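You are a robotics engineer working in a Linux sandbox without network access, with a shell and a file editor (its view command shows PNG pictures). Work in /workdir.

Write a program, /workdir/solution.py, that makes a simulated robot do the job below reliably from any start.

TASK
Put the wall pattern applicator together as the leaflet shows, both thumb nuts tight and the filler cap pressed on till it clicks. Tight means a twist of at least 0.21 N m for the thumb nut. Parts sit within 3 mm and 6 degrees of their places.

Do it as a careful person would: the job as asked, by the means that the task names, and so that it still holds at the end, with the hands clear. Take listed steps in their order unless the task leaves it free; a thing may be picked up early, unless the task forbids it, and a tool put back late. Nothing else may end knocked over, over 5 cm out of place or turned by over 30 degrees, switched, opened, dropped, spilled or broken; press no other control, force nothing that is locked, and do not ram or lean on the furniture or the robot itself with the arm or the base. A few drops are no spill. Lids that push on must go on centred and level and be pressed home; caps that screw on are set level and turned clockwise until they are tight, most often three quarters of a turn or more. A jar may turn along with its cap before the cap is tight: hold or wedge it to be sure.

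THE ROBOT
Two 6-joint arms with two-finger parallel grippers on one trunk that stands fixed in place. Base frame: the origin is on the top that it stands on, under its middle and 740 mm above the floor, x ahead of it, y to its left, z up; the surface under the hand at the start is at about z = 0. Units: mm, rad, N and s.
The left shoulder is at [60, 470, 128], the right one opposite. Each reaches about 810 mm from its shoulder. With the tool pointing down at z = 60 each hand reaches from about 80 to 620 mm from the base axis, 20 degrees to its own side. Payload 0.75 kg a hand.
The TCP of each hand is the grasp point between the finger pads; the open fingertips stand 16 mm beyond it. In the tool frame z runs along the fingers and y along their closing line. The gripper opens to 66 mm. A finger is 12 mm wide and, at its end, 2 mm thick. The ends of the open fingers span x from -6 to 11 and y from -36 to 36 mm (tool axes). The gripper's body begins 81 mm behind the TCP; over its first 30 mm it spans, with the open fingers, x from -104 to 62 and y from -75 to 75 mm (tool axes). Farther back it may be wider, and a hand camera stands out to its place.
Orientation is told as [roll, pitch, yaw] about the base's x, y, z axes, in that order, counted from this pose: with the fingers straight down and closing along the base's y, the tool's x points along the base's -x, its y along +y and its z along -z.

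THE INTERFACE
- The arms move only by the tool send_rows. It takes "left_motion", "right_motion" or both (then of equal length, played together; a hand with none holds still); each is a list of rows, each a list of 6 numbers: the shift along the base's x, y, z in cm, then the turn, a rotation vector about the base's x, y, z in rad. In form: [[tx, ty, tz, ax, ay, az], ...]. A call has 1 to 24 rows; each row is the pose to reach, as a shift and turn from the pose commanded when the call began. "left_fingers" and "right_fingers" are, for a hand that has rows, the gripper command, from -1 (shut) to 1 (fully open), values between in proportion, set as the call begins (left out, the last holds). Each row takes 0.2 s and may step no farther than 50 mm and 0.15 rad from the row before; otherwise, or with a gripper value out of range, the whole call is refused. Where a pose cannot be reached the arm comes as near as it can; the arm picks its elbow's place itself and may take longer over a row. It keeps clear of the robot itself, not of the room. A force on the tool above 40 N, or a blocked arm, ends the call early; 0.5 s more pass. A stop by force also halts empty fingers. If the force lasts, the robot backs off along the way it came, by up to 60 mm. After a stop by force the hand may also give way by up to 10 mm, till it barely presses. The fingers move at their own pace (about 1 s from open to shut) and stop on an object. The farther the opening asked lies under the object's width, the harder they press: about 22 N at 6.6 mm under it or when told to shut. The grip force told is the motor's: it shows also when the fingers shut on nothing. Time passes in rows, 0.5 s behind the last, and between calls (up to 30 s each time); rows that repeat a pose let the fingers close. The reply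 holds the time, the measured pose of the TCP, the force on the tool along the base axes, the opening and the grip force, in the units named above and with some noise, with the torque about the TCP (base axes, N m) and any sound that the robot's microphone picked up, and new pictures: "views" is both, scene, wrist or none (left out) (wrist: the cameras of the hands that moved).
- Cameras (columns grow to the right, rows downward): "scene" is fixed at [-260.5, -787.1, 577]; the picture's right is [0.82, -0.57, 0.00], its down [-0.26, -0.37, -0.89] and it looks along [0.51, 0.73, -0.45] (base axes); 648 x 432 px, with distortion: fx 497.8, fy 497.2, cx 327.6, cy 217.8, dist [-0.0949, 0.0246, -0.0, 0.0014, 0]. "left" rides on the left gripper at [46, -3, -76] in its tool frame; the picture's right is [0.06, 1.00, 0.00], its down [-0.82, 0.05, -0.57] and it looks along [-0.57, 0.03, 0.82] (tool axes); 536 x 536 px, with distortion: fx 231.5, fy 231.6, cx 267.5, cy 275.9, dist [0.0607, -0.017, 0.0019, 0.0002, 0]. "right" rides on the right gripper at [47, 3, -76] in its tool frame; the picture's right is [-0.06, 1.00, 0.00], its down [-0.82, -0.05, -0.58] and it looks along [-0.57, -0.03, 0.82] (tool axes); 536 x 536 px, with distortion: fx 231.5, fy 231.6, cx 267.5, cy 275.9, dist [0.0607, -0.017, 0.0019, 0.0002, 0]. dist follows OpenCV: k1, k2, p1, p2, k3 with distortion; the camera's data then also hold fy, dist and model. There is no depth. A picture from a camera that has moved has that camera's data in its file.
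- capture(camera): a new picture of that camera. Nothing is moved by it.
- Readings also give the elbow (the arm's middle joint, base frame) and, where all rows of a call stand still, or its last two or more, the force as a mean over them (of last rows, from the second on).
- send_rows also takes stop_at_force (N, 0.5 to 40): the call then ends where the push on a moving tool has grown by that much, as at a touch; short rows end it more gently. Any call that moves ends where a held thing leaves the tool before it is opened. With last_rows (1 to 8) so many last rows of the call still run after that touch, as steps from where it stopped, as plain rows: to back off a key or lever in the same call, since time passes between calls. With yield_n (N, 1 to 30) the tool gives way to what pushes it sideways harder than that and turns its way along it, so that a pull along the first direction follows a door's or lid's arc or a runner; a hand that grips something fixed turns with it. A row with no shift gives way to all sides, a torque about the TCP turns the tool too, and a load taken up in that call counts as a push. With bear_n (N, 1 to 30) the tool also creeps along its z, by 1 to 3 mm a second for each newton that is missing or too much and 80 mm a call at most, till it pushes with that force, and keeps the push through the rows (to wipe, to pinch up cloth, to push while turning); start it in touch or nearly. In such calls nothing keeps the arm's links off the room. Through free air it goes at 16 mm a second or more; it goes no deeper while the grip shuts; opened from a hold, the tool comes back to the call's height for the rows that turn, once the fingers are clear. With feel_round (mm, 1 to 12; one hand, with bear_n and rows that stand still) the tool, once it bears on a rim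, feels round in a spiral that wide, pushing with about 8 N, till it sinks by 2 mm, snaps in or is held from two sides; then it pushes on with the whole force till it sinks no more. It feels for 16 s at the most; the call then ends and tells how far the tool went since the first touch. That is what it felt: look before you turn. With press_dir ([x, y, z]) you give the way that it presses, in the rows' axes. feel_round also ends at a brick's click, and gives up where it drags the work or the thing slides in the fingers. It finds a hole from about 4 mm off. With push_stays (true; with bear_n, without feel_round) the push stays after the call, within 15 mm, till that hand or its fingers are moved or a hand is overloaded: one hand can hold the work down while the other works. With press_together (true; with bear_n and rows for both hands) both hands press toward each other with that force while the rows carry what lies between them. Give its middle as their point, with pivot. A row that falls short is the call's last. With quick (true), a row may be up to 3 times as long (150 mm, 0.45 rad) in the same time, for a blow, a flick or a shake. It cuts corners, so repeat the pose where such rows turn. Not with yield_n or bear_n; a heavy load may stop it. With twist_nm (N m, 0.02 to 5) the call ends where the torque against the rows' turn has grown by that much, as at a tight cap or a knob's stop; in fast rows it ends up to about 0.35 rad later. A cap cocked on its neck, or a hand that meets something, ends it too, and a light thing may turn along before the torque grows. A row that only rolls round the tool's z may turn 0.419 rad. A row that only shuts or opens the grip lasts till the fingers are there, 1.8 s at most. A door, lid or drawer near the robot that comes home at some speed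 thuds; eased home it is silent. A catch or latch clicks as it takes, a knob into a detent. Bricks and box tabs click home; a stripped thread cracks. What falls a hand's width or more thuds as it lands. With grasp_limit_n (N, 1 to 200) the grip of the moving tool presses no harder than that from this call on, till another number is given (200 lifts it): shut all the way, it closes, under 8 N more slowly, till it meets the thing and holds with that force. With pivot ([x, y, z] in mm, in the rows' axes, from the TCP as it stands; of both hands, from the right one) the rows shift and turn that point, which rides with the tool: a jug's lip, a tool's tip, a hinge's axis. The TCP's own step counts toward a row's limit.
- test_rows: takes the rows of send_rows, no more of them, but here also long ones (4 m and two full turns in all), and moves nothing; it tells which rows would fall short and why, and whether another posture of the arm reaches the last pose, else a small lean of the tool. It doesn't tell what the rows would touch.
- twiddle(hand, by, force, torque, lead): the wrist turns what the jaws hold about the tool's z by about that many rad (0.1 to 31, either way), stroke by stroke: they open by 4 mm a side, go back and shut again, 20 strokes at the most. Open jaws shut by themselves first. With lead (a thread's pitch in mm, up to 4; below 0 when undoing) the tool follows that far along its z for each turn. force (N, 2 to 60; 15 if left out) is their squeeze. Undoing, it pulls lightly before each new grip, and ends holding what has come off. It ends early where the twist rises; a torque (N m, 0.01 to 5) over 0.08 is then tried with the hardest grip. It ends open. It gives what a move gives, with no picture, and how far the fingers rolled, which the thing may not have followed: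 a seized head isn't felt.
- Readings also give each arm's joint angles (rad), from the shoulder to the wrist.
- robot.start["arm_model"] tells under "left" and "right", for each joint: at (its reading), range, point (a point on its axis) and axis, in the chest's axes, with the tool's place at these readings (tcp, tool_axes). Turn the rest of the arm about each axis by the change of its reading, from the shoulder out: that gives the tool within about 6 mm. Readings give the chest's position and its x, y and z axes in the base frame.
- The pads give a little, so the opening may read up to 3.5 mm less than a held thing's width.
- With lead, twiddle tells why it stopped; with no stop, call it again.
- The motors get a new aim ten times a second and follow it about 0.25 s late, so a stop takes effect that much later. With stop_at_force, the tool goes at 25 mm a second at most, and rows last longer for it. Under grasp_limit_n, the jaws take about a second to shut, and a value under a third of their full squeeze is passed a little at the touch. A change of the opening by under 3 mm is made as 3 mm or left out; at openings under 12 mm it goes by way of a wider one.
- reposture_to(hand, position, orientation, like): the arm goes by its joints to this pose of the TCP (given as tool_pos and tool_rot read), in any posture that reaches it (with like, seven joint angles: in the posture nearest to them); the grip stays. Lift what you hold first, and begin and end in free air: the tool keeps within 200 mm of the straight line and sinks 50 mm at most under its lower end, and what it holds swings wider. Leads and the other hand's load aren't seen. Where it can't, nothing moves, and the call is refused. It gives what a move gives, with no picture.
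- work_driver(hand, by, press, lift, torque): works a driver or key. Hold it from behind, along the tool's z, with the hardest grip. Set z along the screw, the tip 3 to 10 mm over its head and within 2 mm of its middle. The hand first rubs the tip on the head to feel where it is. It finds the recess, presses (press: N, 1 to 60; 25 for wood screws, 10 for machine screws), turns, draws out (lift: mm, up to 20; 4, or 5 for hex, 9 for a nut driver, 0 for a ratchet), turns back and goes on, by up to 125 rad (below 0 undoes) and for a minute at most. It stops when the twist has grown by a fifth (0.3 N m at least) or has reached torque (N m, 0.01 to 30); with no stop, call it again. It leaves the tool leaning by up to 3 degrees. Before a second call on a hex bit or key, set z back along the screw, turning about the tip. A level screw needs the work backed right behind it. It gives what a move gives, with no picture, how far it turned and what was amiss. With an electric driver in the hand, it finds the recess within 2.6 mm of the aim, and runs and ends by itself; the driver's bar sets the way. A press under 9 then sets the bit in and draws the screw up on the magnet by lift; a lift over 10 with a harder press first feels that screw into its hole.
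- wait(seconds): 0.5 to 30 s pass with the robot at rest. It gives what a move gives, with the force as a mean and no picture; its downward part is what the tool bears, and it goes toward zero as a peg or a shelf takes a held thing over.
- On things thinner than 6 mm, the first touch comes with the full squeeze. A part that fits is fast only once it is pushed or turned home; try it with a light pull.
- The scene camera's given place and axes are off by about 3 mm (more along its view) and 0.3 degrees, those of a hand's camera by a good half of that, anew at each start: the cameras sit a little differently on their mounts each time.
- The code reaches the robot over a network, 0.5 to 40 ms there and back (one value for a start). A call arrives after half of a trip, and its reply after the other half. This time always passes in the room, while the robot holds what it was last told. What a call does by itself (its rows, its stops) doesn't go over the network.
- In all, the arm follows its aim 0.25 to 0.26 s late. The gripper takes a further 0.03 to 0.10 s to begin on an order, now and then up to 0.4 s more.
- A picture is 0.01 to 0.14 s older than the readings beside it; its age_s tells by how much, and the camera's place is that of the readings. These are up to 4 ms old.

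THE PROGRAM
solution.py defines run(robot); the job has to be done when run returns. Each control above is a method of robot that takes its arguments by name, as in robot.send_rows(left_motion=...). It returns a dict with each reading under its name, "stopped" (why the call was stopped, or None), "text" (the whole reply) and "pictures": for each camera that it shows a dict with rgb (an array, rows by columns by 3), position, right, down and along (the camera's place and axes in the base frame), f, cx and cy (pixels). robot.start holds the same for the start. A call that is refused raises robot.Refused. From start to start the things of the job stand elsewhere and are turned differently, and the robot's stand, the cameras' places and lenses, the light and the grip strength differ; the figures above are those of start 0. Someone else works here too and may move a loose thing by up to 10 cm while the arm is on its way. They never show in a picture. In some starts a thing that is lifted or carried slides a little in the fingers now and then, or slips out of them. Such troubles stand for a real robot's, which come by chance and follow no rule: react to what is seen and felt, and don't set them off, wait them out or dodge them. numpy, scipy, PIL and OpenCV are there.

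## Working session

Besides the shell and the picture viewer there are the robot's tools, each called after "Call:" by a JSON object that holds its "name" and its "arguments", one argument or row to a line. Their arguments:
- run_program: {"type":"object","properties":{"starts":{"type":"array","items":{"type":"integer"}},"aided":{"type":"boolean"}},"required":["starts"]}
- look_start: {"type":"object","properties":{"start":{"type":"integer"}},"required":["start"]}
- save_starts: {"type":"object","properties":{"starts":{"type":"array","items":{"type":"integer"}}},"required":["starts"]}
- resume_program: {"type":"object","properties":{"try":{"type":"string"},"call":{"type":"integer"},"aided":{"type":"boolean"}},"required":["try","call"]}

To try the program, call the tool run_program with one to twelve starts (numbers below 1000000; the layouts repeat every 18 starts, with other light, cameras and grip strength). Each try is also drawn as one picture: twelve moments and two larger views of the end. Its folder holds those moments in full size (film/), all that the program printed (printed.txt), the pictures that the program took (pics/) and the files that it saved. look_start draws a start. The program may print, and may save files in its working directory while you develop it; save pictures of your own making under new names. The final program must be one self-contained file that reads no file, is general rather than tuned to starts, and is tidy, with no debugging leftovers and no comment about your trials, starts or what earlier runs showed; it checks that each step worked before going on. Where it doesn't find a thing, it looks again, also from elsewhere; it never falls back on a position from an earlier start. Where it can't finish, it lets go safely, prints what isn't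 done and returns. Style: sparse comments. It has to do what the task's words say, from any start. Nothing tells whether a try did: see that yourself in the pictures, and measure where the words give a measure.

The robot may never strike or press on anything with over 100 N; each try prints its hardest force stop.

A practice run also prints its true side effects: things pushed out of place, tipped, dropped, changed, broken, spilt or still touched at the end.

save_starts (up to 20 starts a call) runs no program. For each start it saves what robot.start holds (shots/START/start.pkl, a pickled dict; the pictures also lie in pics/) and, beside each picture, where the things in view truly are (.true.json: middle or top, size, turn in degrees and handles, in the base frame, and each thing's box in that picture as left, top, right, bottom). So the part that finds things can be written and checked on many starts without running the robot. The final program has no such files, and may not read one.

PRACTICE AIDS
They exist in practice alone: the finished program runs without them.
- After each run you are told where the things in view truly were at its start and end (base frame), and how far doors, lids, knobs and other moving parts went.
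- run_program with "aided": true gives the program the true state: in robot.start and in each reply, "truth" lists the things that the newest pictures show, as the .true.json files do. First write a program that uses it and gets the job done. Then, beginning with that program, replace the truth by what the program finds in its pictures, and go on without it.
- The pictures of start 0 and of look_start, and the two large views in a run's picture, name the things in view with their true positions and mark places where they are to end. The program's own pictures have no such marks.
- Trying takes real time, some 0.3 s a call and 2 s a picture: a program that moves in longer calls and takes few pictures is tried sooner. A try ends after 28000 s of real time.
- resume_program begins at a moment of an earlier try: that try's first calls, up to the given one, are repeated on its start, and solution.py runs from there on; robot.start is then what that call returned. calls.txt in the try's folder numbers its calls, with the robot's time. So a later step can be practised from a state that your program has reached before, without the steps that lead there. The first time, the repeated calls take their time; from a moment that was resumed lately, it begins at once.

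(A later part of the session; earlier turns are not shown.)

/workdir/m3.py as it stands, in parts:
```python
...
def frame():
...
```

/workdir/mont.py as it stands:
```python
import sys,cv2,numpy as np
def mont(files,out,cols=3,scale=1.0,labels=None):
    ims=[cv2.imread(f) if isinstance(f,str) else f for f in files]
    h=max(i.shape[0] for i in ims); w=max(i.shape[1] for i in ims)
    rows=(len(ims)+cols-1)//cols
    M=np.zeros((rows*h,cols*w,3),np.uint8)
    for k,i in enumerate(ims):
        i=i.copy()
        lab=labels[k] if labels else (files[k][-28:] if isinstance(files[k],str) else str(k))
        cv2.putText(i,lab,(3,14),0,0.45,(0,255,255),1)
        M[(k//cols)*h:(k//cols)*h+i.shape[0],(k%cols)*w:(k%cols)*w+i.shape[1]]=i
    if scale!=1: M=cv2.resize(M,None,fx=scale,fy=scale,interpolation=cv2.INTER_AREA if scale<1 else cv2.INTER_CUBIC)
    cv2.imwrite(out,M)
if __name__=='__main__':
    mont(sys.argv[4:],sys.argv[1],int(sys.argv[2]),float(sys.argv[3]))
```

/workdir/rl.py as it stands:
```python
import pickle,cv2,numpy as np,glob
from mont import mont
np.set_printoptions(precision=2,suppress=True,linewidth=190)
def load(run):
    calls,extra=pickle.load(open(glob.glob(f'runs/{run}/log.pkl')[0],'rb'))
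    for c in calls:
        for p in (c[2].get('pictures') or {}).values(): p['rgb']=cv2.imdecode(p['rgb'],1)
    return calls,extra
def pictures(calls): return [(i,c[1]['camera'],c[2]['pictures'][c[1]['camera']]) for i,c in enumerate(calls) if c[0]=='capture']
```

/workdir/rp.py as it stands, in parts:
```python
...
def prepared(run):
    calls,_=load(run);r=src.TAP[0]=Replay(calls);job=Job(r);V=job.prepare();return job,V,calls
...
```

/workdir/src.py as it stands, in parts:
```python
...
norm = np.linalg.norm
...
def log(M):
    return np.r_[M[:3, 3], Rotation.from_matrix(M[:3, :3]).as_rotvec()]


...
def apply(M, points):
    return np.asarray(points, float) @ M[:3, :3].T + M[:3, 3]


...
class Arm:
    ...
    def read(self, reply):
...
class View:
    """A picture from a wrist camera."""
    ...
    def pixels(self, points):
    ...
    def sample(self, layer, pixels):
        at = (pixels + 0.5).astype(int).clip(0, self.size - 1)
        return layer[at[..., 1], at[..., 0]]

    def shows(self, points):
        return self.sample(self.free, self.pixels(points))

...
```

```bash
cd /workdir && cat > cache.py <<'E'
"""python3 cache.py run.. -> v/<run>.pkl ; get(run) -> job, views, truth"""
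from rp import *
import sys,glob
def alltruth(calls):
    T=[]
    for c in calls:
        for t in c[2].get('truth',[]):
            if not any(t['name']==u['name'] and norm(np.array(t['centre'])-u['centre'])<5 for u in T): T.append(t)
    return T
def get(run):
    job,V,T=pickle.load(open(f'v/{run}.pkl','rb'))
    out=[]
    for side,q,width,pic in V:
        a=[a for a in job.arms if a.side==side][0];a.q,a.width=q,width
        out.append(View(a,{**pic,'rgb':cv2.imdecode(pic['rgb'],1)}))
    return job,out,T
RUNS=[os.path.basename(p) for p in sorted(glob.glob('runs/02[23]_start*'))]
if __name__=='__main__':
  for run in sys.argv[1:]:
    job,V,calls=prepared(run);job.robot=None
    for a in job.arms: a.robot=None
    pics=[p for _,_,p in pictures(calls)]
    pickle.dump((job,[(v.arm.side,v.q,v.width,{**p,'rgb':cv2.imencode('.png',p['rgb'])[1]}) for v,p in zip(V,pics)],alltruth(calls)),open(f'v/{run}.pkl','wb'))
E
rm v/01*.pkl; time (ls runs | grep -E '^02[23]_' | xargs -P2 -n1 env OMP_NUM_THREADS=1 python3 cache.py); python3 - <<'E'
from cache import *
ims=[]
for run in RUNS[:18:3]:
    job,V,T=get(run)
    ims+= [V[10].rgb[:430,:,::-1],V[16].rgb[:430,:,::-1]]
mont(ims,'v/a.png',4)
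E
```

```text
Traceback (most recent call last):
  File "/workdir/cache.py", line 20, in <module>
    job,V,calls=prepared(run);job.robot=None
                ~~~~~~~~^^^^^
  File "/workdir/rp.py", line 16, in prepared
    calls,_=load(run);r=src.TAP[0]=Replay(calls);job=Job(r);V=job.prepare();return job,V,calls
                                                              ~~~~~~~~~~~^^
  File "/workdir/src.py", line 930, in prepare
    arm.swing(rest)
    ~~~~~~~~~^^^^^^
  File "/workdir/src.py", line 254, in swing
    self.follow(self.arc(self.q, q), **options)
    ~~~~~~~~~~~^^^^^^^^^^^^^^^^^^^^^^^^^^^^^^^^
  File "/workdir/src.py", line 222, in follow
    self.play(aims, **options)
    ~~~~~~~~~^^^^^^^^^^^^^^^^^
  File "/workdir/src.py", line 206, in play
    self.send(poses[k:k + 24], **options)
    ~~~~~~~~~^^^^^^^^^^^^^^^^^^^^^^^^^^^^
  File "/workdir/src.py", line 189, in send
    self.read(self.robot.send_rows(**options))
              ~~~~~~~~~~~~~~~~~~~~^^^^^^^^^^^
  File "/workdir/rp.py", line 11, in send_rows
    side='left' if 'left_motion' in kw else 'right';n=s.nextcap()
                                                      ~~~~~~~~~^^
  File "/workdir/rp.py", line 9, in nextcap
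    def nextcap(s): return next(n for n in range(s.n+1,len(s.all)) if s.all[n][0]=='capture')
                           ~~~~^^^^^^^^^^^^^^^^^^^^^^^^^^^^^^^^^^^^^^^^^^^^^^^^^^^^^^^^^^^^^^
StopIteration
Traceback (most recent call last):
  File "/workdir/cache.py", line 20, in <module>
    job,V,calls=prepared(run);job.robot=None
                ~~~~~~~~^^^^^
  File "/workdir/rp.py", line 16, in prepared
    calls,_=load(run);r=src.TAP[0]=Replay(calls);job=Job(r);V=job.prepare();return job,V,calls
                                                              ~~~~~~~~~~~^^
  File "/workdir/src.py", line 930, in prepare
    arm.swing(rest)
    ~~~~~~~~~^^^^^^
  File "/workdir/src.py", line 254, in swing
    self.follow(self.arc(self.q, q), **options)
    ~~~~~~~~~~~^^^^^^^^^^^^^^^^^^^^^^^^^^^^^^^^
  File "/workdir/src.py", line 222, in follow
    self.play(aims, **options)
    ~~~~~~~~~^^^^^^^^^^^^^^^^^
  File "/workdir/src.py", line 206, in play
    self.send(poses[k:k + 24], **options)
    ~~~~~~~~~^^^^^^^^^^^^^^^^^^^^^^^^^^^^
  File "/workdir/src.py", line 189, in send
    self.read(self.robot.send_rows(**options))
              ~~~~~~~~~~~~~~~~~~~~^^^^^^^^^^^
  File "/workdir/rp.py", line 11, in send_rows
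    side='left' if 'left_motion' in kw else 'right';n=s.nextcap()
                                                      ~~~~~~~~~^^
  File "/workdir/rp.py", line 9, in nextcap
    def nextcap(s): return next(n for n in range(s.n+1,len(s.all)) if s.all[n][0]=='capture')
                           ~~~~^^^^^^^^^^^^^^^^^^^^^^^^^^^^^^^^^^^^^^^^^^^^^^^^^^^^^^^^^^^^^^
StopIteration
Traceback (most recent call last):
  File "/workdir/cache.py", line 20, in <module>
    job,V,calls=prepared(run);job.robot=None
                ~~~~~~~~^^^^^
  File "/workdir/rp.py", line 16, in prepared
    calls,_=load(run);r=src.TAP[0]=Replay(calls);job=Job(r);V=job.prepare();return job,V,calls
                                                              ~~~~~~~~~~~^^
  File "/workdir/src.py", line 930, in prepare
    arm.swing(rest)
    ~~~~~~~~~^^^^^^
  File "/workdir/src.py", line 254, in swing
    self.follow(self.arc(self.q, q), **options)
    ~~~~~~~~~~~^^^^^^^^^^^^^^^^^^^^^^^^^^^^^^^^
  File "/workdir/src.py", line 222, in follow
    self.play(aims, **options)
    ~~~~~~~~~^^^^^^^^^^^^^^^^^
  File "/workdir/src.py", line 206, in play
    self.send(poses[k:k + 24], **options)
    ~~~~~~~~~^^^^^^^^^^^^^^^^^^^^^^^^^^^^
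  File "/workdir/src.py", line 189, in send
    self.read(self.robot.send_rows(**options))
              ~~~~~~~~~~~~~~~~~~~~^^^^^^^^^^^
  File "/workdir/rp.py", line 11, in send_rows
    side='left' if 'left_motion' in kw else 'right';n=s.nextcap()
                                                      ~~~~~~~~~^^
  File "/workdir/rp.py", line 9, in nextcap
    def nextcap(s): return next(n for n in range(s.n+1,len(s.all)) if s.all[n][0]=='capture')
                           ~~~~^^^^^^^^^^^^^^^^^^^^^^^^^^^^^^^^^^^^^^^^^^^^^^^^^^^^^^^^^^^^^^
StopIteration
Traceback (most recent call last):
  File "/workdir/cache.py", line 20, in <module>
    job,V,calls=prepared(run);job.robot=None
                ~~~~~~~~^^^^^
  File "/workdir/rp.py", line 16, in prepared
    calls,_=load(run);r=src.TAP[0]=Replay(calls);job=Job(r);V=job.prepare();return job,V,calls
                                                              ~~~~~~~~~~~^^
  File "/workdir/src.py", line 930, in prepare
    arm.swing(rest)
    ~~~~~~~~~^^^^^^
  File "/workdir/src.py", line 254, in swing
    self.follow(self.arc(self.q, q), **options)
    ~~~~~~~~~~~^^^^^^^^^^^^^^^^^^^^^^^^^^^^^^^^
  File "/workdir/src.py", line 222, in follow
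    self.play(aims, **options)
    ~~~~~~~~~^^^^^^^^^^^^^^^^^
  File "/workdir/src.py", line 206, in play
    self.send(poses[k:k + 24], **options)
    ~~~~~~~~~^^^^^^^^^^^^^^^^^^^^^^^^^^^^
  File "/workdir/src.py", line 189, in send
    self.read(self.robot.send_rows(**options))
              ~~~~~~~~~~~~~~~~~~~~^^^^^^^^^^^
  File "/workdir/rp.py", line 11, in send_rows
    side='left' if 'left_motion' in kw else 'right';n=s.nextcap()
                                                      ~~~~~~~~~^^
  File "/workdir/rp.py", line 9, in nextcap
    def nextcap(s): return next(n for n in range(s.n+1,len(s.all)) if s.all[n][0]=='capture')
                           ~~~~^^^^^^^^^^^^^^^^^^^^^^^^^^^^^^^^^^^^^^^^^^^^^^^^^^^^^^^^^^^^^^
StopIteration
Traceback (most recent call last):
  File "/workdir/cache.py", line 20, in <module>
    job,V,calls=prepared(run);job.robot=None
                ~~~~~~~~^^^^^
  File "/workdir/rp.py", line 16, in prepared
    calls,_=load(run);r=src.TAP[0]=Replay(calls);job=Job(r);V=job.prepare();return job,V,calls
                                                              ~~~~~~~~~~~^^
  File "/workdir/src.py", line 930, in prepare
    arm.swing(rest)
    ~~~~~~~~~^^^^^^
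  File "/workdir/src.py", line 254, in swing
    self.follow(self.arc(self.q, q), **options)
    ~~~~~~~~~~~^^^^^^^^^^^^^^^^^^^^^^^^^^^^^^^^
  File "/workdir/src.py", line 222, in follow
    self.play(aims, **options)
    ~~~~~~~~~^^^^^^^^^^^^^^^^^
  File "/workdir/src.py", line 206, in play
    self.send(poses[k:k + 24], **options)
    ~~~~~~~~~^^^^^^^^^^^^^^^^^^^^^^^^^^^^
  File "/workdir/src.py", line 189, in send
    self.read(self.robot.send_rows(**options))
              ~~~~~~~~~~~~~~~~~~~~^^^^^^^^^^^
  File "/workdir/rp.py", line 11, in send_rows
    side='left' if 'left_motion' in kw else 'right';n=s.nextcap()
                                                      ~~~~~~~~~^^
  File "/workdir/rp.py", line 9, in nextcap
    def nextcap(s): return next(n for n in range(s.n+1,len(s.all)) if s.all[n][0]=='capture')
                           ~~~~^^^^^^^^^^^^^^^^^^^^^^^^^^^^^^^^^^^^^^^^^^^^^^^^^^^^^^^^^^^^^^
StopIteration
Traceback (most recent call last):
  File "/workdir/cache.py", line 20, in <module>
    job,V,calls=prepared(run);job.robot=None
                ~~~~~~~~^^^^^
  File "/workdir/rp.py", line 16, in prepared
    calls,_=load(run);r=src.TAP[0]=Replay(calls);job=Job(r);V=job.prepare();return job,V,calls
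                                                              ~~~~~~~~~~~^^
  File "/workdir/src.py", line 930, in prepare
    arm.swing(rest)
    ~~~~~~~~~^^^^^^
  File "/workdir/src.py", line 254, in swing
    self.follow(self.arc(self.q, q), **options)
    ~~~~~~~~~~~^^^^^^^^^^^^^^^^^^^^^^^^^^^^^^^^
  File "/workdir/src.py", line 222, in follow
    self.play(aims, **options)
    ~~~~~~~~~^^^^^^^^^^^^^^^^^
  File "/workdir/src.py", line 206, in play
    self.send(poses[k:k + 24], **options)
    ~~~~~~~~~^^^^^^^^^^^^^^^^^^^^^^^^^^^^
  File "/workdir/src.py", line 189, in send
    self.read(self.robot.send_rows(**options))
              ~~~~~~~~~~~~~~~~~~~~^^^^^^^^^^^
  File "/workdir/rp.py", line 11, in send_rows
    side='left' if 'left_motion' in kw else 'right';n=s.nextcap()
                                                      ~~~~~~~~~^^
  File "/workdir/rp.py", line 9, in nextcap
    def nextcap(s): return next(n for n in range(s.n+1,len(s.all)) if s.all[n][0]=='capture')
                           ~~~~^^^^^^^^^^^^^^^^^^^^^^^^^^^^^^^^^^^^^^^^^^^^^^^^^^^^^^^^^^^^^^
StopIteration
Traceback (most recent call last):
  File "/workdir/cache.py", line 20, in <module>
    job,V,calls=prepared(run);job.robot=None
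                ~~~~~~~~^^^^^
  File "/workdir/rp.py", line 16, in prepared
    calls,_=load(run);r=src.TAP[0]=Replay(calls);job=Job(r);V=job.prepare();return job,V,calls
                                                              ~~~~~~~~~~~^^
  File "/workdir/src.py", line 930, in prepare
    arm.swing(rest)
    ~~~~~~~~~^^^^^^
  File "/workdir/src.py", line 254, in swing
    self.follow(self.arc(self.q, q), **options)
    ~~~~~~~~~~~^^^^^^^^^^^^^^^^^^^^^^^^^^^^^^^^
  File "/workdir/src.py", line 222, in follow
    self.play(aims, **options)
    ~~~~~~~~~^^^^^^^^^^^^^^^^^
  File "/workdir/src.py", line 206, in play
    self.send(poses[k:k + 24], **options)
    ~~~~~~~~~^^^^^^^^^^^^^^^^^^^^^^^^^^^^
  File "/workdir/src.py", line 189, in send
    self.read(self.robot.send_rows(**options))
              ~~~~~~~~~~~~~~~~~~~~^^^^^^^^^^^
  File "/workdir/rp.py", line 11, in send_rows
    side='left' if 'left_motion' in kw else 'right';n=s.nextcap()
                                                      ~~~~~~~~~^^
  File "/workdir/rp.py", line 9, in nextcap
    def nextcap(s): return next(n for n in range(s.n+1,len(s.all)) if s.all[n][0]=='capture')
                           ~~~~^^^^^^^^^^^^^^^^^^^^^^^^^^^^^^^^^^^^^^^^^^^^^^^^^^^^^^^^^^^^^^
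StopIteration
Traceback (most recent call last):
  File "/workdir/cache.py", line 20, in <module>
    job,V,calls=prepared(run);job.robot=None
                ~~~~~~~~^^^^^
  File "/workdir/rp.py", line 16, in prepared
    calls,_=load(run);r=src.TAP[0]=Replay(calls);job=Job(r);V=job.prepare();return job,V,calls
                                                              ~~~~~~~~~~~^^
  File "/workdir/src.py", line 930, in prepare
    arm.swing(rest)
    ~~~~~~~~~^^^^^^
  File "/workdir/src.py", line 254, in swing
    self.follow(self.arc(self.q, q), **options)
    ~~~~~~~~~~~^^^^^^^^^^^^^^^^^^^^^^^^^^^^^^^^
  File "/workdir/src.py", line 222, in follow
    self.play(aims, **options)
    ~~~~~~~~~^^^^^^^^^^^^^^^^^
  File "/workdir/src.py", line 206, in play
    self.send(poses[k:k + 24], **options)
    ~~~~~~~~~^^^^^^^^^^^^^^^^^^^^^^^^^^^^
  File "/workdir/src.py", line 189, in send
    self.read(self.robot.send_rows(**options))
              ~~~~~~~~~~~~~~~~~~~~^^^^^^^^^^^
  File "/workdir/rp.py", line 11, in send_rows
    side='left' if 'left_motion' in kw else 'right';n=s.nextcap()
                                                      ~~~~~~~~~^^
  File "/workdir/rp.py", line 9, in nextcap
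    def nextcap(s): return next(n for n in range(s.n+1,len(s.all)) if s.all[n][0]=='capture')
                           ~~~~^^^^^^^^^^^^^^^^^^^^^^^^^^^^^^^^^^^^^^^^^^^^^^^^^^^^^^^^^^^^^^
StopIteration
Traceback (most recent call last):
  File "/workdir/cache.py", line 20, in <module>
    job,V,calls=prepared(run);job.robot=None
                ~~~~~~~~^^^^^
  File "/workdir/rp.py", line 16, in prepared
    calls,_=load(run);r=src.TAP[0]=Replay(calls);job=Job(r);V=job.prepare();return job,V,calls
                                                              ~~~~~~~~~~~^^
  File "/workdir/src.py", line 930, in prepare
    arm.swing(rest)
    ~~~~~~~~~^^^^^^
  File "/workdir/src.py", line 254, in swing
    self.follow(self.arc(self.q, q), **options)
    ~~~~~~~~~~~^^^^^^^^^^^^^^^^^^^^^^^^^^^^^^^^
  File "/workdir/src.py", line 222, in follow
    self.play(aims, **options)
    ~~~~~~~~~^^^^^^^^^^^^^^^^^
  File "/workdir/src.py", line 206, in play
    self.send(poses[k:k + 24], **options)
    ~~~~~~~~~^^^^^^^^^^^^^^^^^^^^^^^^^^^^
  File "/workdir/src.py", line 189, in send
    self.read(self.robot.send_rows(**options))
              ~~~~~~~~~~~~~~~~~~~~^^^^^^^^^^^
  File "/workdir/rp.py", line 11, in send_rows
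    side='left' if 'left_motion' in kw else 'right';n=s.nextcap()
                                                      ~~~~~~~~~^^
  File "/workdir/rp.py", line 9, in nextcap
    def nextcap(s): return next(n for n in range(s.n+1,len(s.all)) if s.all[n][0]=='capture')
                           ~~~~^^^^^^^^^^^^^^^^^^^^^^^^^^^^^^^^^^^^^^^^^^^^^^^^^^^^^^^^^^^^^^
StopIteration
Traceback (most recent call last):
  File "/workdir/cache.py", line 20, in <module>
    job,V,calls=prepared(run);job.robot=None
                ~~~~~~~~^^^^^
  File "/workdir/rp.py", line 16, in prepared
    calls,_=load(run);r=src.TAP[0]=Replay(calls);job=Job(r);V=job.prepare();return job,V,calls
                                                              ~~~~~~~~~~~^^
  File "/workdir/src.py", line 930, in prepare
    arm.swing(rest)
    ~~~~~~~~~^^^^^^
  File "/workdir/src.py", line 254, in swing
    self.follow(self.arc(self.q, q), **options)
    ~~~~~~~~~~~^^^^^^^^^^^^^^^^^^^^^^^^^^^^^^^^
  File "/workdir/src.py", line 222, in follow
    self.play(aims, **options)
    ~~~~~~~~~^^^^^^^^^^^^^^^^^
  File "/workdir/src.py", line 206, in play
    self.send(poses[k:k + 24], **options)
    ~~~~~~~~~^^^^^^^^^^^^^^^^^^^^^^^^^^^^
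  File "/workdir/src.py", line 189, in send
    self.read(self.robot.send_rows(**options))
              ~~~~~~~~~~~~~~~~~~~~^^^^^^^^^^^
  File "/workdir/rp.py", line 11, in send_rows
    side='left' if 'left_motion' in kw else 'right';n=s.nextcap()
                                                      ~~~~~~~~~^^
  File "/workdir/rp.py", line 9, in nextcap
    def nextcap(s): return next(n for n in range(s.n+1,len(s.all)) if s.all[n][0]=='capture')
                           ~~~~^^^^^^^^^^^^^^^^^^^^^^^^^^^^^^^^^^^^^^^^^^^^^^^^^^^^^^^^^^^^^^
StopIteration
Traceback (most recent call last):
  File "/workdir/cache.py", line 20, in <module>
    job,V,calls=prepared(run);job.robot=None
                ~~~~~~~~^^^^^
  File "/workdir/rp.py", line 16, in prepared
    calls,_=load(run);r=src.TAP[0]=Replay(calls);job=Job(r);V=job.prepare();return job,V,calls
                                                              ~~~~~~~~~~~^^
  File "/workdir/src.py", line 930, in prepare
    arm.swing(rest)
    ~~~~~~~~~^^^^^^
  File "/workdir/src.py", line 254, in swing
    self.follow(self.arc(self.q, q), **options)
    ~~~~~~~~~~~^^^^^^^^^^^^^^^^^^^^^^^^^^^^^^^^
  File "/workdir/src.py", line 222, in follow
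    self.play(aims, **options)
    ~~~~~~~~~^^^^^^^^^^^^^^^^^
  File "/workdir/src.py", line 206, in play
    self.send(poses[k:k + 24], **options)
    ~~~~~~~~~^^^^^^^^^^^^^^^^^^^^^^^^^^^^
  File "/workdir/src.py", line 189, in send
    self.read(self.robot.send_rows(**options))
              ~~~~~~~~~~~~~~~~~~~~^^^^^^^^^^^
  File "/workdir/rp.py", line 11, in send_rows
    side='left' if 'left_motion' in kw else 'right';n=s.nextcap()
                                                      ~~~~~~~~~^^
  File "/workdir/rp.py", line 9, in nextcap
    def nextcap(s): return next(n for n in range(s.n+1,len(s.all)) if s.all[n][0]=='capture')
                           ~~~~^^^^^^^^^^^^^^^^^^^^^^^^^^^^^^^^^^^^^^^^^^^^^^^^^^^^^^^^^^^^^^
StopIteration
Traceback (most recent call last):
  File "/workdir/cache.py", line 20, in <module>
    job,V,calls=prepared(run);job.robot=None
                ~~~~~~~~^^^^^
  File "/workdir/rp.py", line 16, in prepared
    calls,_=load(run);r=src.TAP[0]=Replay(calls);job=Job(r);V=job.prepare();return job,V,calls
                                                              ~~~~~~~~~~~^^
  File "/workdir/src.py", line 930, in prepare
    arm.swing(rest)
    ~~~~~~~~~^^^^^^
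  File "/workdir/src.py", line 254, in swing
    self.follow(self.arc(self.q, q), **options)
    ~~~~~~~~~~~^^^^^^^^^^^^^^^^^^^^^^^^^^^^^^^^
  File "/workdir/src.py", line 222, in follow
    self.play(aims, **options)
    ~~~~~~~~~^^^^^^^^^^^^^^^^^
  File "/workdir/src.py", line 206, in play
    self.send(poses[k:k + 24], **options)
    ~~~~~~~~~^^^^^^^^^^^^^^^^^^^^^^^^^^^^
  File "/workdir/src.py", line 189, in send
    self.read(self.robot.send_rows(**options))
              ~~~~~~~~~~~~~~~~~~~~^^^^^^^^^^^
  File "/workdir/rp.py", line 11, in send_rows
    side='left' if 'left_motion' in kw else 'right';n=s.nextcap()
                                                      ~~~~~~~~~^^
  File "/workdir/rp.py", line 9, in nextcap
    def nextcap(s): return next(n for n in range(s.n+1,len(s.all)) if s.all[n][0]=='capture')
                           ~~~~^^^^^^^^^^^^^^^^^^^^^^^^^^^^^^^^^^^^^^^^^^^^^^^^^^^^^^^^^^^^^^
StopIteration
Traceback (most recent call last):
  File "/workdir/cache.py", line 20, in <module>
    job,V,calls=prepared(run);job.robot=None
                ~~~~~~~~^^^^^
  File "/workdir/rp.py", line 16, in prepared
    calls,_=load(run);r=src.TAP[0]=Replay(calls);job=Job(r);V=job.prepare();return job,V,calls
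                                                              ~~~~~~~~~~~^^
  File "/workdir/src.py", line 930, in prepare
    arm.swing(rest)
    ~~~~~~~~~^^^^^^
  File "/workdir/src.py", line 254, in swing
    self.follow(self.arc(self.q, q), **options)
    ~~~~~~~~~~~^^^^^^^^^^^^^^^^^^^^^^^^^^^^^^^^
  File "/workdir/src.py", line 222, in follow
    self.play(aims, **options)
    ~~~~~~~~~^^^^^^^^^^^^^^^^^
  File "/workdir/src.py", line 206, in play
    self.send(poses[k:k + 24], **options)
    ~~~~~~~~~^^^^^^^^^^^^^^^^^^^^^^^^^^^^
  File "/workdir/src.py", line 189, in send
    self.read(self.robot.send_rows(**options))
              ~~~~~~~~~~~~~~~~~~~~^^^^^^^^^^^
  File "/workdir/rp.py", line 11, in send_rows
    side='left' if 'left_motion' in kw else 'right';n=s.nextcap()
                                                      ~~~~~~~~~^^
  File "/workdir/rp.py", line 9, in nextcap
    def nextcap(s): return next(n for n in range(s.n+1,len(s.all)) if s.all[n][0]=='capture')
                           ~~~~^^^^^^^^^^^^^^^^^^^^^^^^^^^^^^^^^^^^^^^^^^^^^^^^^^^^^^^^^^^^^^
StopIteration
Traceback (most recent call last):
  File "/workdir/cache.py", line 20, in <module>
    job,V,calls=prepared(run);job.robot=None
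                ~~~~~~~~^^^^^
  File "/workdir/rp.py", line 16, in prepared
    calls,_=load(run);r=src.TAP[0]=Replay(calls);job=Job(r);V=job.prepare();return job,V,calls
                                                              ~~~~~~~~~~~^^
  File "/workdir/src.py", line 930, in prepare
    arm.swing(rest)
    ~~~~~~~~~^^^^^^
  File "/workdir/src.py", line 254, in swing
    self.follow(self.arc(self.q, q), **options)
    ~~~~~~~~~~~^^^^^^^^^^^^^^^^^^^^^^^^^^^^^^^^
  File "/workdir/src.py", line 222, in follow
    self.play(aims, **options)
    ~~~~~~~~~^^^^^^^^^^^^^^^^^
  File "/workdir/src.py", line 206, in play
    self.send(poses[k:k + 24], **options)
    ~~~~~~~~~^^^^^^^^^^^^^^^^^^^^^^^^^^^^
  File "/workdir/src.py", line 189, in send
    self.read(self.robot.send_rows(**options))
              ~~~~~~~~~~~~~~~~~~~~^^^^^^^^^^^
  File "/workdir/rp.py", line 11, in send_rows
    side='left' if 'left_motion' in kw else 'right';n=s.nextcap()
                                                      ~~~~~~~~~^^
  File "/workdir/rp.py", line 9, in nextcap
    def nextcap(s): return next(n for n in range(s.n+1,len(s.all)) if s.all[n][0]=='capture')
                           ~~~~^^^^^^^^^^^^^^^^^^^^^^^^^^^^^^^^^^^^^^^^^^^^^^^^^^^^^^^^^^^^^^
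StopIteration
Traceback (most recent call last):
  File "/workdir/cache.py", line 20, in <module>
    job,V,calls=prepared(run);job.robot=None
                ~~~~~~~~^^^^^
  File "/workdir/rp.py", line 16, in prepared
    calls,_=load(run);r=src.TAP[0]=Replay(calls);job=Job(r);V=job.prepare();return job,V,calls
                                                              ~~~~~~~~~~~^^
  File "/workdir/src.py", line 930, in prepare
    arm.swing(rest)
    ~~~~~~~~~^^^^^^
  File "/workdir/src.py", line 254, in swing
    self.follow(self.arc(self.q, q), **options)
    ~~~~~~~~~~~^^^^^^^^^^^^^^^^^^^^^^^^^^^^^^^^
  File "/workdir/src.py", line 222, in follow
    self.play(aims, **options)
    ~~~~~~~~~^^^^^^^^^^^^^^^^^
  File "/workdir/src.py", line 206, in play
    self.send(poses[k:k + 24], **options)
    ~~~~~~~~~^^^^^^^^^^^^^^^^^^^^^^^^^^^^
  File "/workdir/src.py", line 189, in send
    self.read(self.robot.send_rows(**options))
              ~~~~~~~~~~~~~~~~~~~~^^^^^^^^^^^
  File "/workdir/rp.py", line 11, in send_rows
    side='left' if 'left_motion' in kw else 'right';n=s.nextcap()
                                                      ~~~~~~~~~^^
  File "/workdir/rp.py", line 9, in nextcap
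    def nextcap(s): return next(n for n in range(s.n+1,len(s.all)) if s.all[n][0]=='capture')
                           ~~~~^^^^^^^^^^^^^^^^^^^^^^^^^^^^^^^^^^^^^^^^^^^^^^^^^^^^^^^^^^^^^^
StopIteration
Traceback (most recent call last):
  File "/workdir/cache.py", line 20, in <module>
    job,V,calls=prepared(run);job.robot=None
                ~~~~~~~~^^^^^
  File "/workdir/rp.py", line 16, in prepared
    calls,_=load(run);r=src.TAP[0]=Replay(calls);job=Job(r);V=job.prepare();return job,V,calls
                                                              ~~~~~~~~~~~^^
  File "/workdir/src.py", line 930, in prepare
    arm.swing(rest)
    ~~~~~~~~~^^^^^^
  File "/workdir/src.py", line 254, in swing
    self.follow(self.arc(self.q, q), **options)
    ~~~~~~~~~~~^^^^^^^^^^^^^^^^^^^^^^^^^^^^^^^^
  File "/workdir/src.py", line 222, in follow
    self.play(aims, **options)
    ~~~~~~~~~^^^^^^^^^^^^^^^^^
  File "/workdir/src.py", line 206, in play
    self.send(poses[k:k + 24], **options)
    ~~~~~~~~~^^^^^^^^^^^^^^^^^^^^^^^^^^^^
  File "/workdir/src.py", line 189, in send
    self.read(self.robot.send_rows(**options))
              ~~~~~~~~~~~~~~~~~~~~^^^^^^^^^^^
  File "/workdir/rp.py", line 11, in send_rows
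    side='left' if 'left_motion' in kw else 'right';n=s.nextcap()
                                                      ~~~~~~~~~^^
  File "/workdir/rp.py", line 9, in nextcap
    def nextcap(s): return next(n for n in range(s.n+1,len(s.all)) if s.all[n][0]=='capture')
                           ~~~~^^^^^^^^^^^^^^^^^^^^^^^^^^^^^^^^^^^^^^^^^^^^^^^^^^^^^^^^^^^^^^
StopIteration
Traceback (most recent call last):
  File "/workdir/cache.py", line 20, in <module>
    job,V,calls=prepared(run);job.robot=None
                ~~~~~~~~^^^^^
  File "/workdir/rp.py", line 16, in prepared
    calls,_=load(run);r=src.TAP[0]=Replay(calls);job=Job(r);V=job.prepare();return job,V,calls
                                                              ~~~~~~~~~~~^^
  File "/workdir/src.py", line 930, in prepare
    arm.swing(rest)
    ~~~~~~~~~^^^^^^
  File "/workdir/src.py", line 254, in swing
    self.follow(self.arc(self.q, q), **options)
    ~~~~~~~~~~~^^^^^^^^^^^^^^^^^^^^^^^^^^^^^^^^
  File "/workdir/src.py", line 222, in follow
    self.play(aims, **options)
    ~~~~~~~~~^^^^^^^^^^^^^^^^^
  File "/workdir/src.py", line 206, in play
    self.send(poses[k:k + 24], **options)
    ~~~~~~~~~^^^^^^^^^^^^^^^^^^^^^^^^^^^^
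  File "/workdir/src.py", line 189, in send
    self.read(self.robot.send_rows(**options))
              ~~~~~~~~~~~~~~~~~~~~^^^^^^^^^^^
  File "/workdir/rp.py", line 11, in send_rows
    side='left' if 'left_motion' in kw else 'right';n=s.nextcap()
                                                      ~~~~~~~~~^^
  File "/workdir/rp.py", line 9, in nextcap
    def nextcap(s): return next(n for n in range(s.n+1,len(s.all)) if s.all[n][0]=='capture')
                           ~~~~^^^^^^^^^^^^^^^^^^^^^^^^^^^^^^^^^^^^^^^^^^^^^^^^^^^^^^^^^^^^^^
StopIteration
Traceback (most recent call last):
  File "/workdir/cache.py", line 20, in <module>
    job,V,calls=prepared(run);job.robot=None
                ~~~~~~~~^^^^^
  File "/workdir/rp.py", line 16, in prepared
    calls,_=load(run);r=src.TAP[0]=Replay(calls);job=Job(r);V=job.prepare();return job,V,calls
                                                              ~~~~~~~~~~~^^
  File "/workdir/src.py", line 930, in prepare
    arm.swing(rest)
    ~~~~~~~~~^^^^^^
  File "/workdir/src.py", line 254, in swing
    self.follow(self.arc(self.q, q), **options)
    ~~~~~~~~~~~^^^^^^^^^^^^^^^^^^^^^^^^^^^^^^^^
  File "/workdir/src.py", line 222, in follow
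    self.play(aims, **options)
    ~~~~~~~~~^^^^^^^^^^^^^^^^^
  File "/workdir/src.py", line 206, in play
    self.send(poses[k:k + 24], **options)
    ~~~~~~~~~^^^^^^^^^^^^^^^^^^^^^^^^^^^^
  File "/workdir/src.py", line 189, in send
    self.read(self.robot.send_rows(**options))
              ~~~~~~~~~~~~~~~~~~~~^^^^^^^^^^^
  File "/workdir/rp.py", line 11, in send_rows
    side='left' if 'left_motion' in kw else 'right';n=s.nextcap()
                                                      ~~~~~~~~~^^
  File "/workdir/rp.py", line 9, in nextcap
    def nextcap(s): return next(n for n in range(s.n+1,len(s.all)) if s.all[n][0]=='capture')
                           ~~~~^^^^^^^^^^^^^^^^^^^^^^^^^^^^^^^^^^^^^^^^^^^^^^^^^^^^^^^^^^^^^^
StopIteration

real	0m53.411s
user	1m43.220s
sys	0m2.096s
Traceback (most recent call last):
  File "<stdin>", line 4, in <module>
  File "/workdir/cache.py", line 11, in get
    job,V,T=pickle.load(open(f'v/{run}.pkl','rb'))
                        ~~~~^^^^^^^^^^^^^^^^^^^^^
FileNotFoundError: [Errno 2] No such file or directory: 'v/022_start100.pkl'
```

View /workdir/v/a.png

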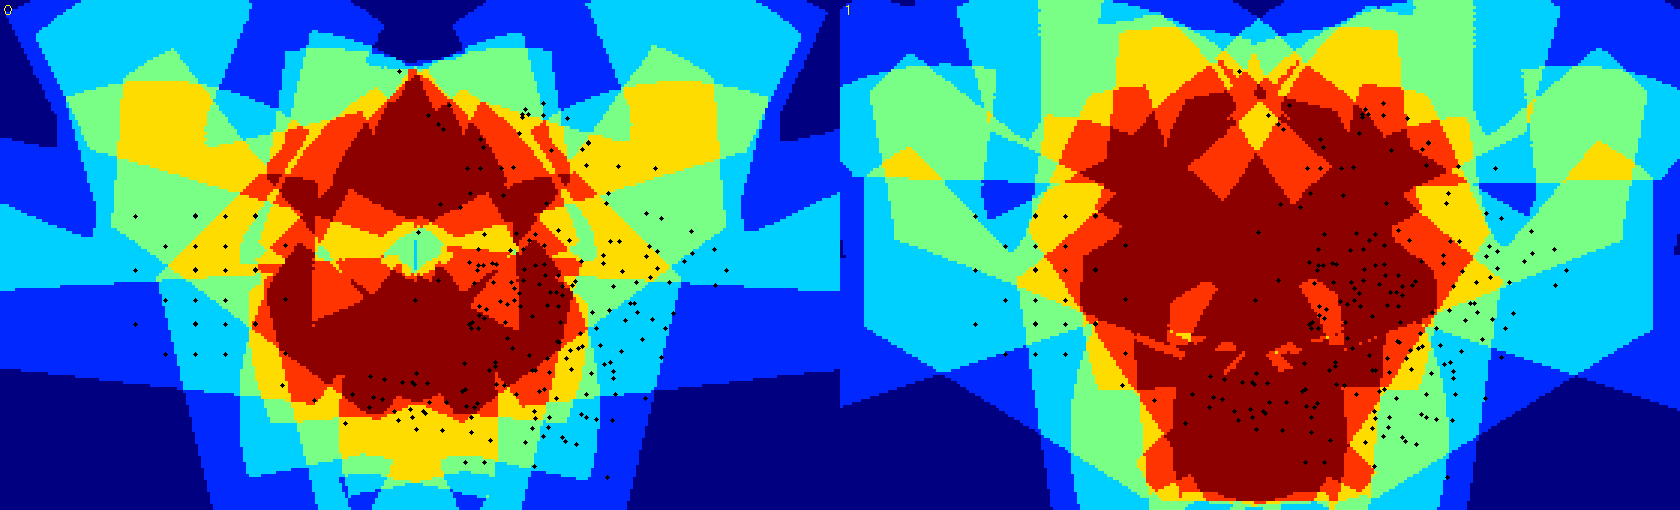

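```bash
cd /workdir && sed -i "s/def nextcap(s): return next(n for n in range(s.n+1,len(s.all)) if s.all\[n\]\[0\]=='capture')/def nextcap(s): return next((n for n in range(s.n+1,len(s.all)) if s.all[n][0]=='capture'),len(s.all))/" rp.py && (ls runs | grep -E '^02[23]_' | xargs -P2 -n1 env OMP_NUM_THREADS=1 python3 cache.py) 2>&1 | tail -5; python3 - <<'E' 2>&1 | tail -5
from cache import *
ims=[]
for run in RUNS[:18:3]:
    job,V,T=get(run)
    ims+= [V[10].rgb[:430,:,::-1],V[16].rgb[:430,:,::-1]]
mont(ims,'v/a.png',4)
E
```

```text
(no output)
```

View /workdir/v/a.png

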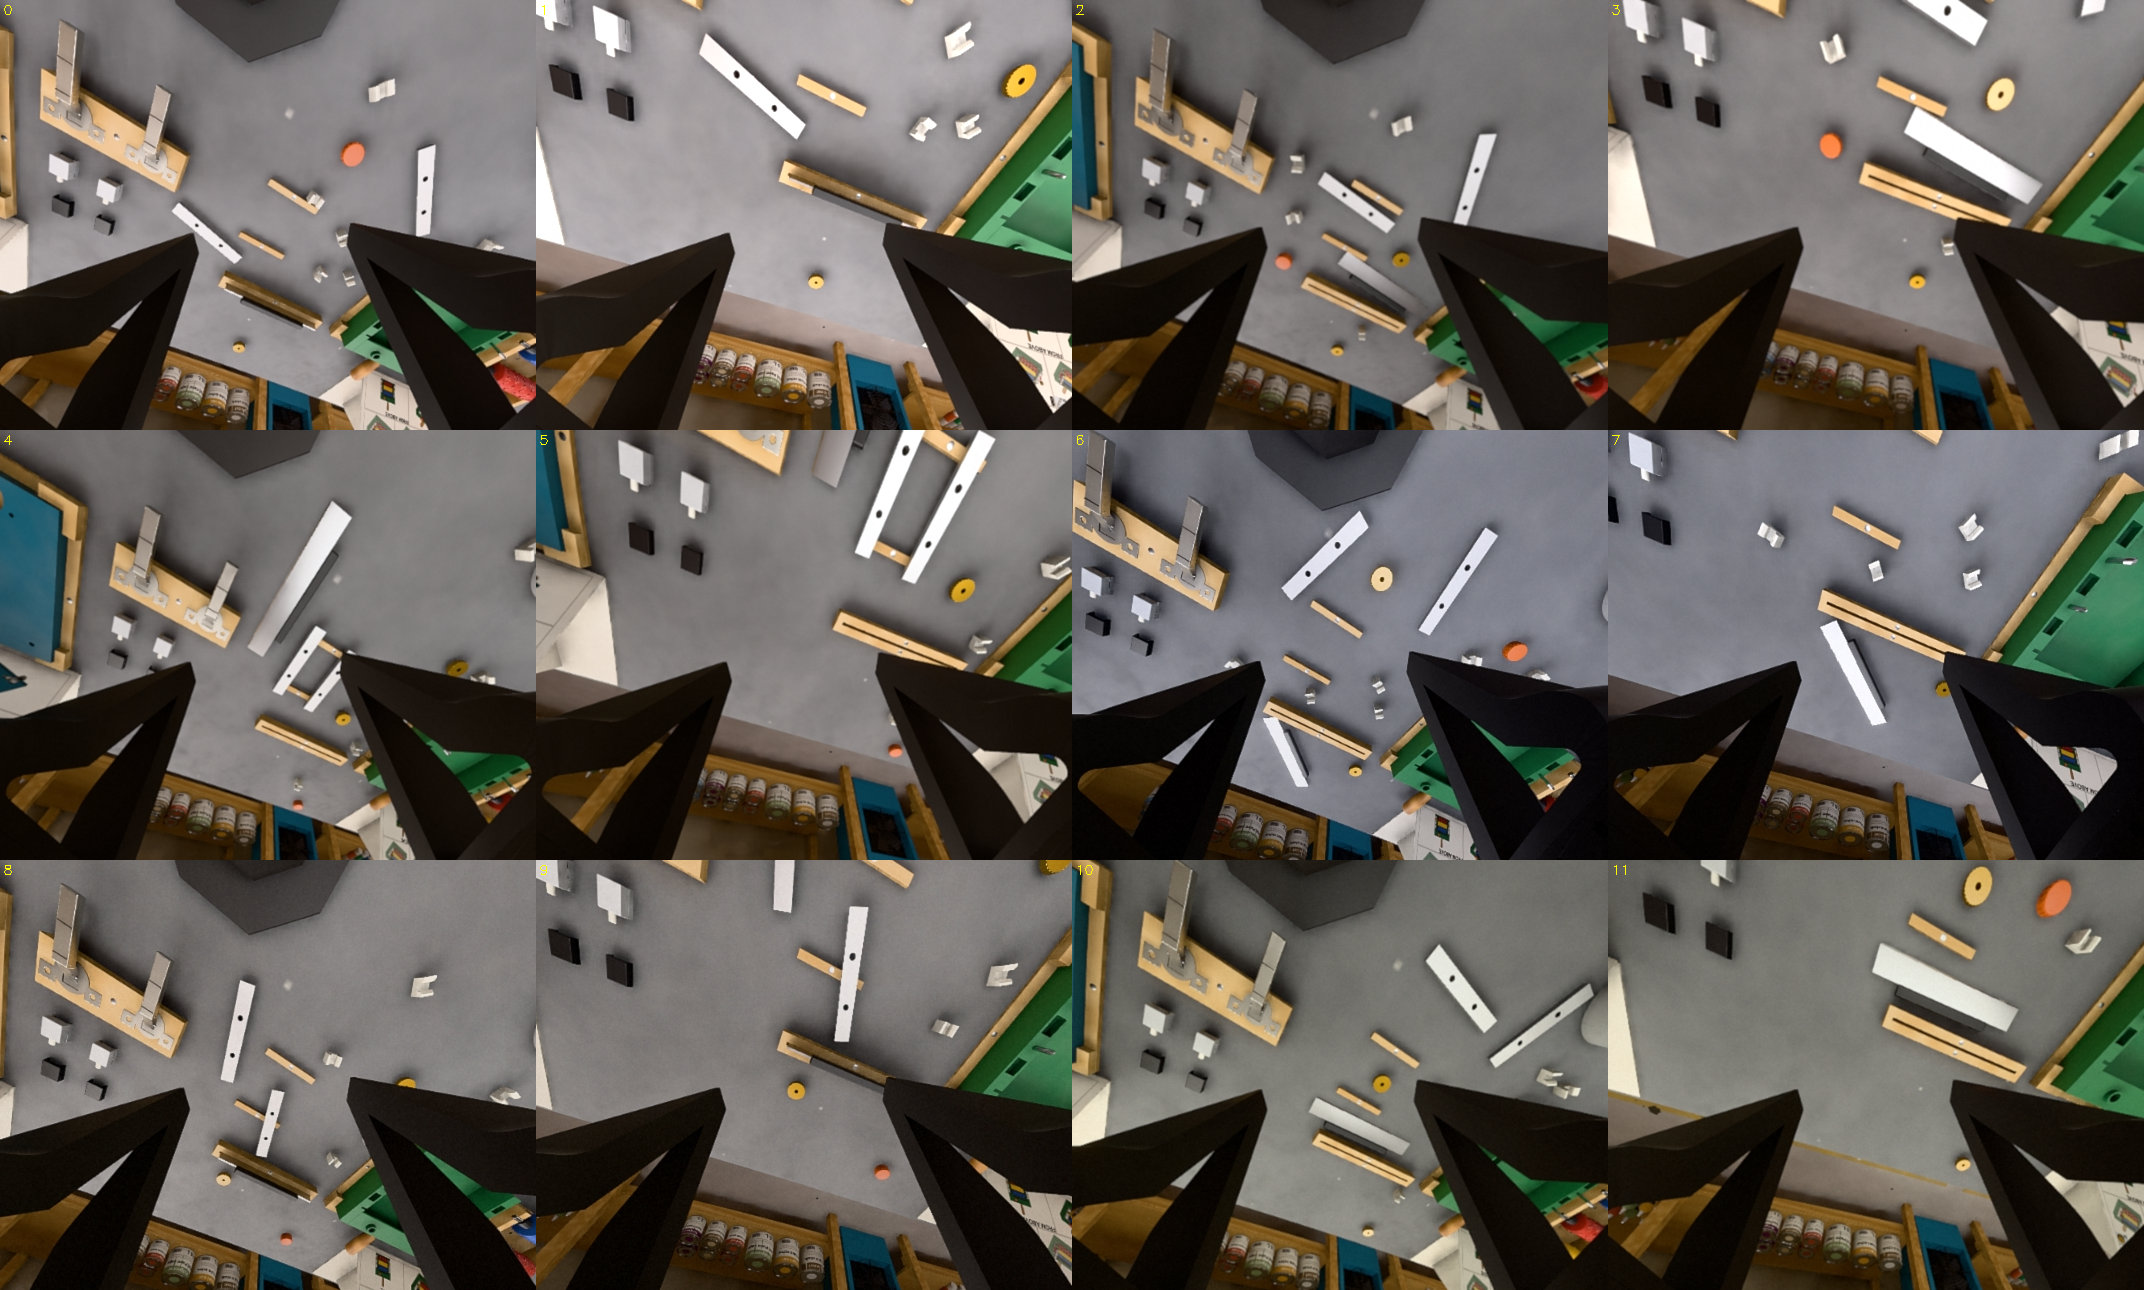

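```bash
cd /workdir && python3 - <<'E' 2>&1 | tail -40
from rl import *
import os
for run in sorted(os.listdir('runs')):
    if not os.path.exists(f'runs/{run}/log.txt') or run[:3] in('022','023'): continue
    calls,_=pickle.load(open(f'runs/{run}/log.pkl','rb'))
    txt=open(f'runs/{run}/log.txt').read()
    print(run,'grips',txt.count('gripped'),'calls',len(calls))
    for n,(name,kw,r) in enumerate(calls):
        if r.get('stopped') and 'left the tool' in r['stopped']:
            side='left' if 'left_motion' in kw else 'right'
            g=max(k for k in range(n) if calls[k][1].get(side+'_fingers')==-1)
            print('  slip',n,'grip at',g,'t',calls[g][2]['t'],r['t'],calls[g][2][side+'_tool_pos'],r[side+'_tool_pos'],len(kw[side+'_motion']),r['text'][:0],[l for l in r['text'].split('\n') if 'heard' in l])
E
grep -h "slide?" runs/01[4-6]*/log.txt | head -20
```

```text
011_start0 grips 8 calls 278
011_start3 grips 7 calls 241
011_start9 grips 5 calls 231
012_start9 grips 0 calls 138
013_start0 grips 0 calls 93
014_start0 grips 3 calls 290
014_start9 grips 2 calls 225
015_start0 grips 16 calls 468
015_start10 grips 13 calls 378
015_start2 grips 15 calls 384
  slip 366 grip at 365 t 691.5 693.0 [385.8, -491.5, 16.6] [392.2, -478.6, 118.6] 21  []
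  slip 379 grip at 378 t 709.7 712.4 [380.5, -502.6, 17.3] [404.5, -309.4, 125.7] 21  []
016_start2 grips 2 calls 33
  slip 11 grip at 10 t 693.0 694.5 [397.2, -250.6, 19.5] [402.6, -236.0, 127.0] 20  []
017_start0 grips 2 calls 45
018_start0 grips 2 calls 64
  slip 62 grip at 44 t 954.2 987.3 [127.6, 65.5, 21.4] [278.5, -27.5, 125.3] 10  []
019_start0 grips 2 calls 127
  slip 58 grip at 57 t 976.3 977.8 [268.9, -36.5, 103.9] [257.4, -31.3, 105.5] 14  []
020_start0 grips 2 calls 159
  slip 99 grip at 91 t 1034.5 1046.0 [284.9, -21.9, 108.2] [267.3, -16.2, 108.8] 18  []
021_start0 grips 2 calls 138
146 slide? bearing block score 0.88/82 [-0.25 -0.01  1.96  0.02 -1.43  0.02]
217 slide? bearing block score 0.89/80 [ 0.25 -0.02  2.09 -0.01 -1.64 -0.  ]
76 slide? bearing block score 0.84/70 [-1.81 -0.01  0.1   0.01 -1.24  0.01]
154 slide? bearing block score 0.95/60 [-1.35 -0.02  0.12  0.   -1.6   0.01]
210 slide? bearing block score 0.87/84 [-0.05 -0.02  0.43  0.02 -1.35 -0.  ]
245 slide? bearing block score 0.89/74 [-0.44 -0.02  0.74 -0.   -1.43  0.03]
336 slide? roller score 0.77/48 [-0.46 -0.04  0.04  0.02  0.03 -0.15]
379 slide? wiper score 0.77/64 [ 2.27 -0.21  1.05 -0.08 -5.4  -0.14]
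76 slide? bearing block score 0.90/79 [-0.25 -0.02 -0.34  0.01 -1.34 -0.03]
121 slide? bearing block score 0.95/79 [-0.12 -0.02  0.24  0.01 -1.33 -0.03]
185 slide? bearing block score 0.94/79 [-0.15 -0.05  0.01  0.01 -1.46 -0.01]
279 slide? roller score 0.90/50 [-2.99 -0.03  0.74 -0.   -0.99 -0.16]
324 slide? wiper score 0.78/68 [-2.51 -0.4  -3.57  0.07 -0.61  0.52]
349 slide? wiper score 0.75/63 [ 2.48  0.04 -0.81 -0.01  0.53 -0.07]
74 slide? bearing block score 1.00/66 [-1.    0.01  0.73  0.   -1.68 -0.02]
116 slide? bearing block score 0.94/79 [-0.97 -0.02  0.43  0.01 -1.7   0.03]
139 slide? bearing block score 0.95/74 [-0.87  0.01  0.17  0.01 -2.09 -0.02]
161 slide? bearing block score 0.91/75 [-0.94  0.01  1.18 -0.02 -1.65  0.04]
202 slide? bearing block score 0.88/66 [-0.33  0.01  0.48 -0.02 -1.92  0.04]
273 slide? roller score 0.98/60 [ 3.07 -0.02 -2.81 -0.01 -0.14 -0.03]
```

```bash
cd /workdir && cat > t1.py <<'E'
from cache import *
S={}
for run in RUNS:
    job,V,T=get(run)
    F=[t for t in T if t['name']=='applicator frame'][0];off=job.frame[:3,3]*[1,1,0]-(np.array(F['centre'])*[1,1,0]-[72,0,0])
    P=[]
    for t in T:
        c=np.array(t['centre'])+off
        if t['name']=='thumb nut':P+=[('nut',c+[7,0,8]),('nut',c+[-7,0,8])]
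        if t['name']=='filler cap':P+=[('cap',c+[0,0,8])]
        if 'roller' in t['name']:P+=[(t['name'],c+[0,d,24]) for d in(-40,0,40)]
        if t['name']=='bearing block':P+=[('block',c)]
        if t['name']=='keeper bar':P+=[('bar',c+[0,0,5])]
        if t['name']=='paint wiper' and c[2]<10:P+=[('wiper',c)]
    P+=[('wood',apply(job.frame,[72+74+8,-290+d,20])) for d in(-60,60)]
    for v in V:
        h,s,val=v.colours;grey=np.median(val[(s<0.2)&(val>50)&v.free])
        for n,p in P:
            if v.shows(p) and norm(p-v.eye)<560:
                px=v.pixels(p);S.setdefault(n,[]).append([(v.sample(h,px)+60)%360-60,v.sample(s,px),v.sample(val,px)/grey])
for n,a in S.items():
    a=np.array(a);print(n,len(a),*[np.percentile(a[:,k],[5,25,50,75,95]) for k in range(3)])
E
python3 t1.py 2>&1 | tail -20
```

```text
pattern roller 415 [4.02 4.99 5.53 6.42 7.27] [0.65 0.71 0.75 0.78 0.81] [1.33 1.46 1.57 1.66 1.79]
sponge roller 408 [41.96 43.81 45.04 46.29 50.39] [0.47 0.68 0.76 0.84 0.88] [1.49 1.71 1.84 1.99 2.22]
scoop roller 289 [216.42 217.66 219.02 220.04 221.17] [0.57 0.62 0.68 0.75 0.8 ] [1.27 1.41 1.47 1.53 1.67]
block 1036 [39.19 44.02 47.27 51.01 74.98] [0.04 0.06 0.08 0.09 0.13] [0.98 1.26 1.42 1.6  1.92]
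bar 207 [  0.82  21.49  34.25 174.86 205.93] [0.01 0.02 0.04 0.07 0.12] [1.07 1.33 1.62 1.86 2.05]
nut 690 [38.8  40.75 42.25 43.4  50.71] [0.23 0.57 0.85 0.94 0.98] [0.79 0.99 1.35 1.74 2.01]
cap 165 [14.89 18.17 19.64 21.14 24.  ] [0.4  0.54 0.62 0.7  0.79] [1.57 1.79 1.89 2.02 2.19]
wood 331 [31.58 34.99 36.07 37.25 48.62] [0.03 0.33 0.43 0.61 0.83] [0.2  0.57 1.09 1.81 1.93]
wiper 67 [-10.16  19.49  31.23 184.19 219.85] [0.01 0.02 0.03 0.07 0.29] [0.73 1.17 1.48 1.87 2.04]
```

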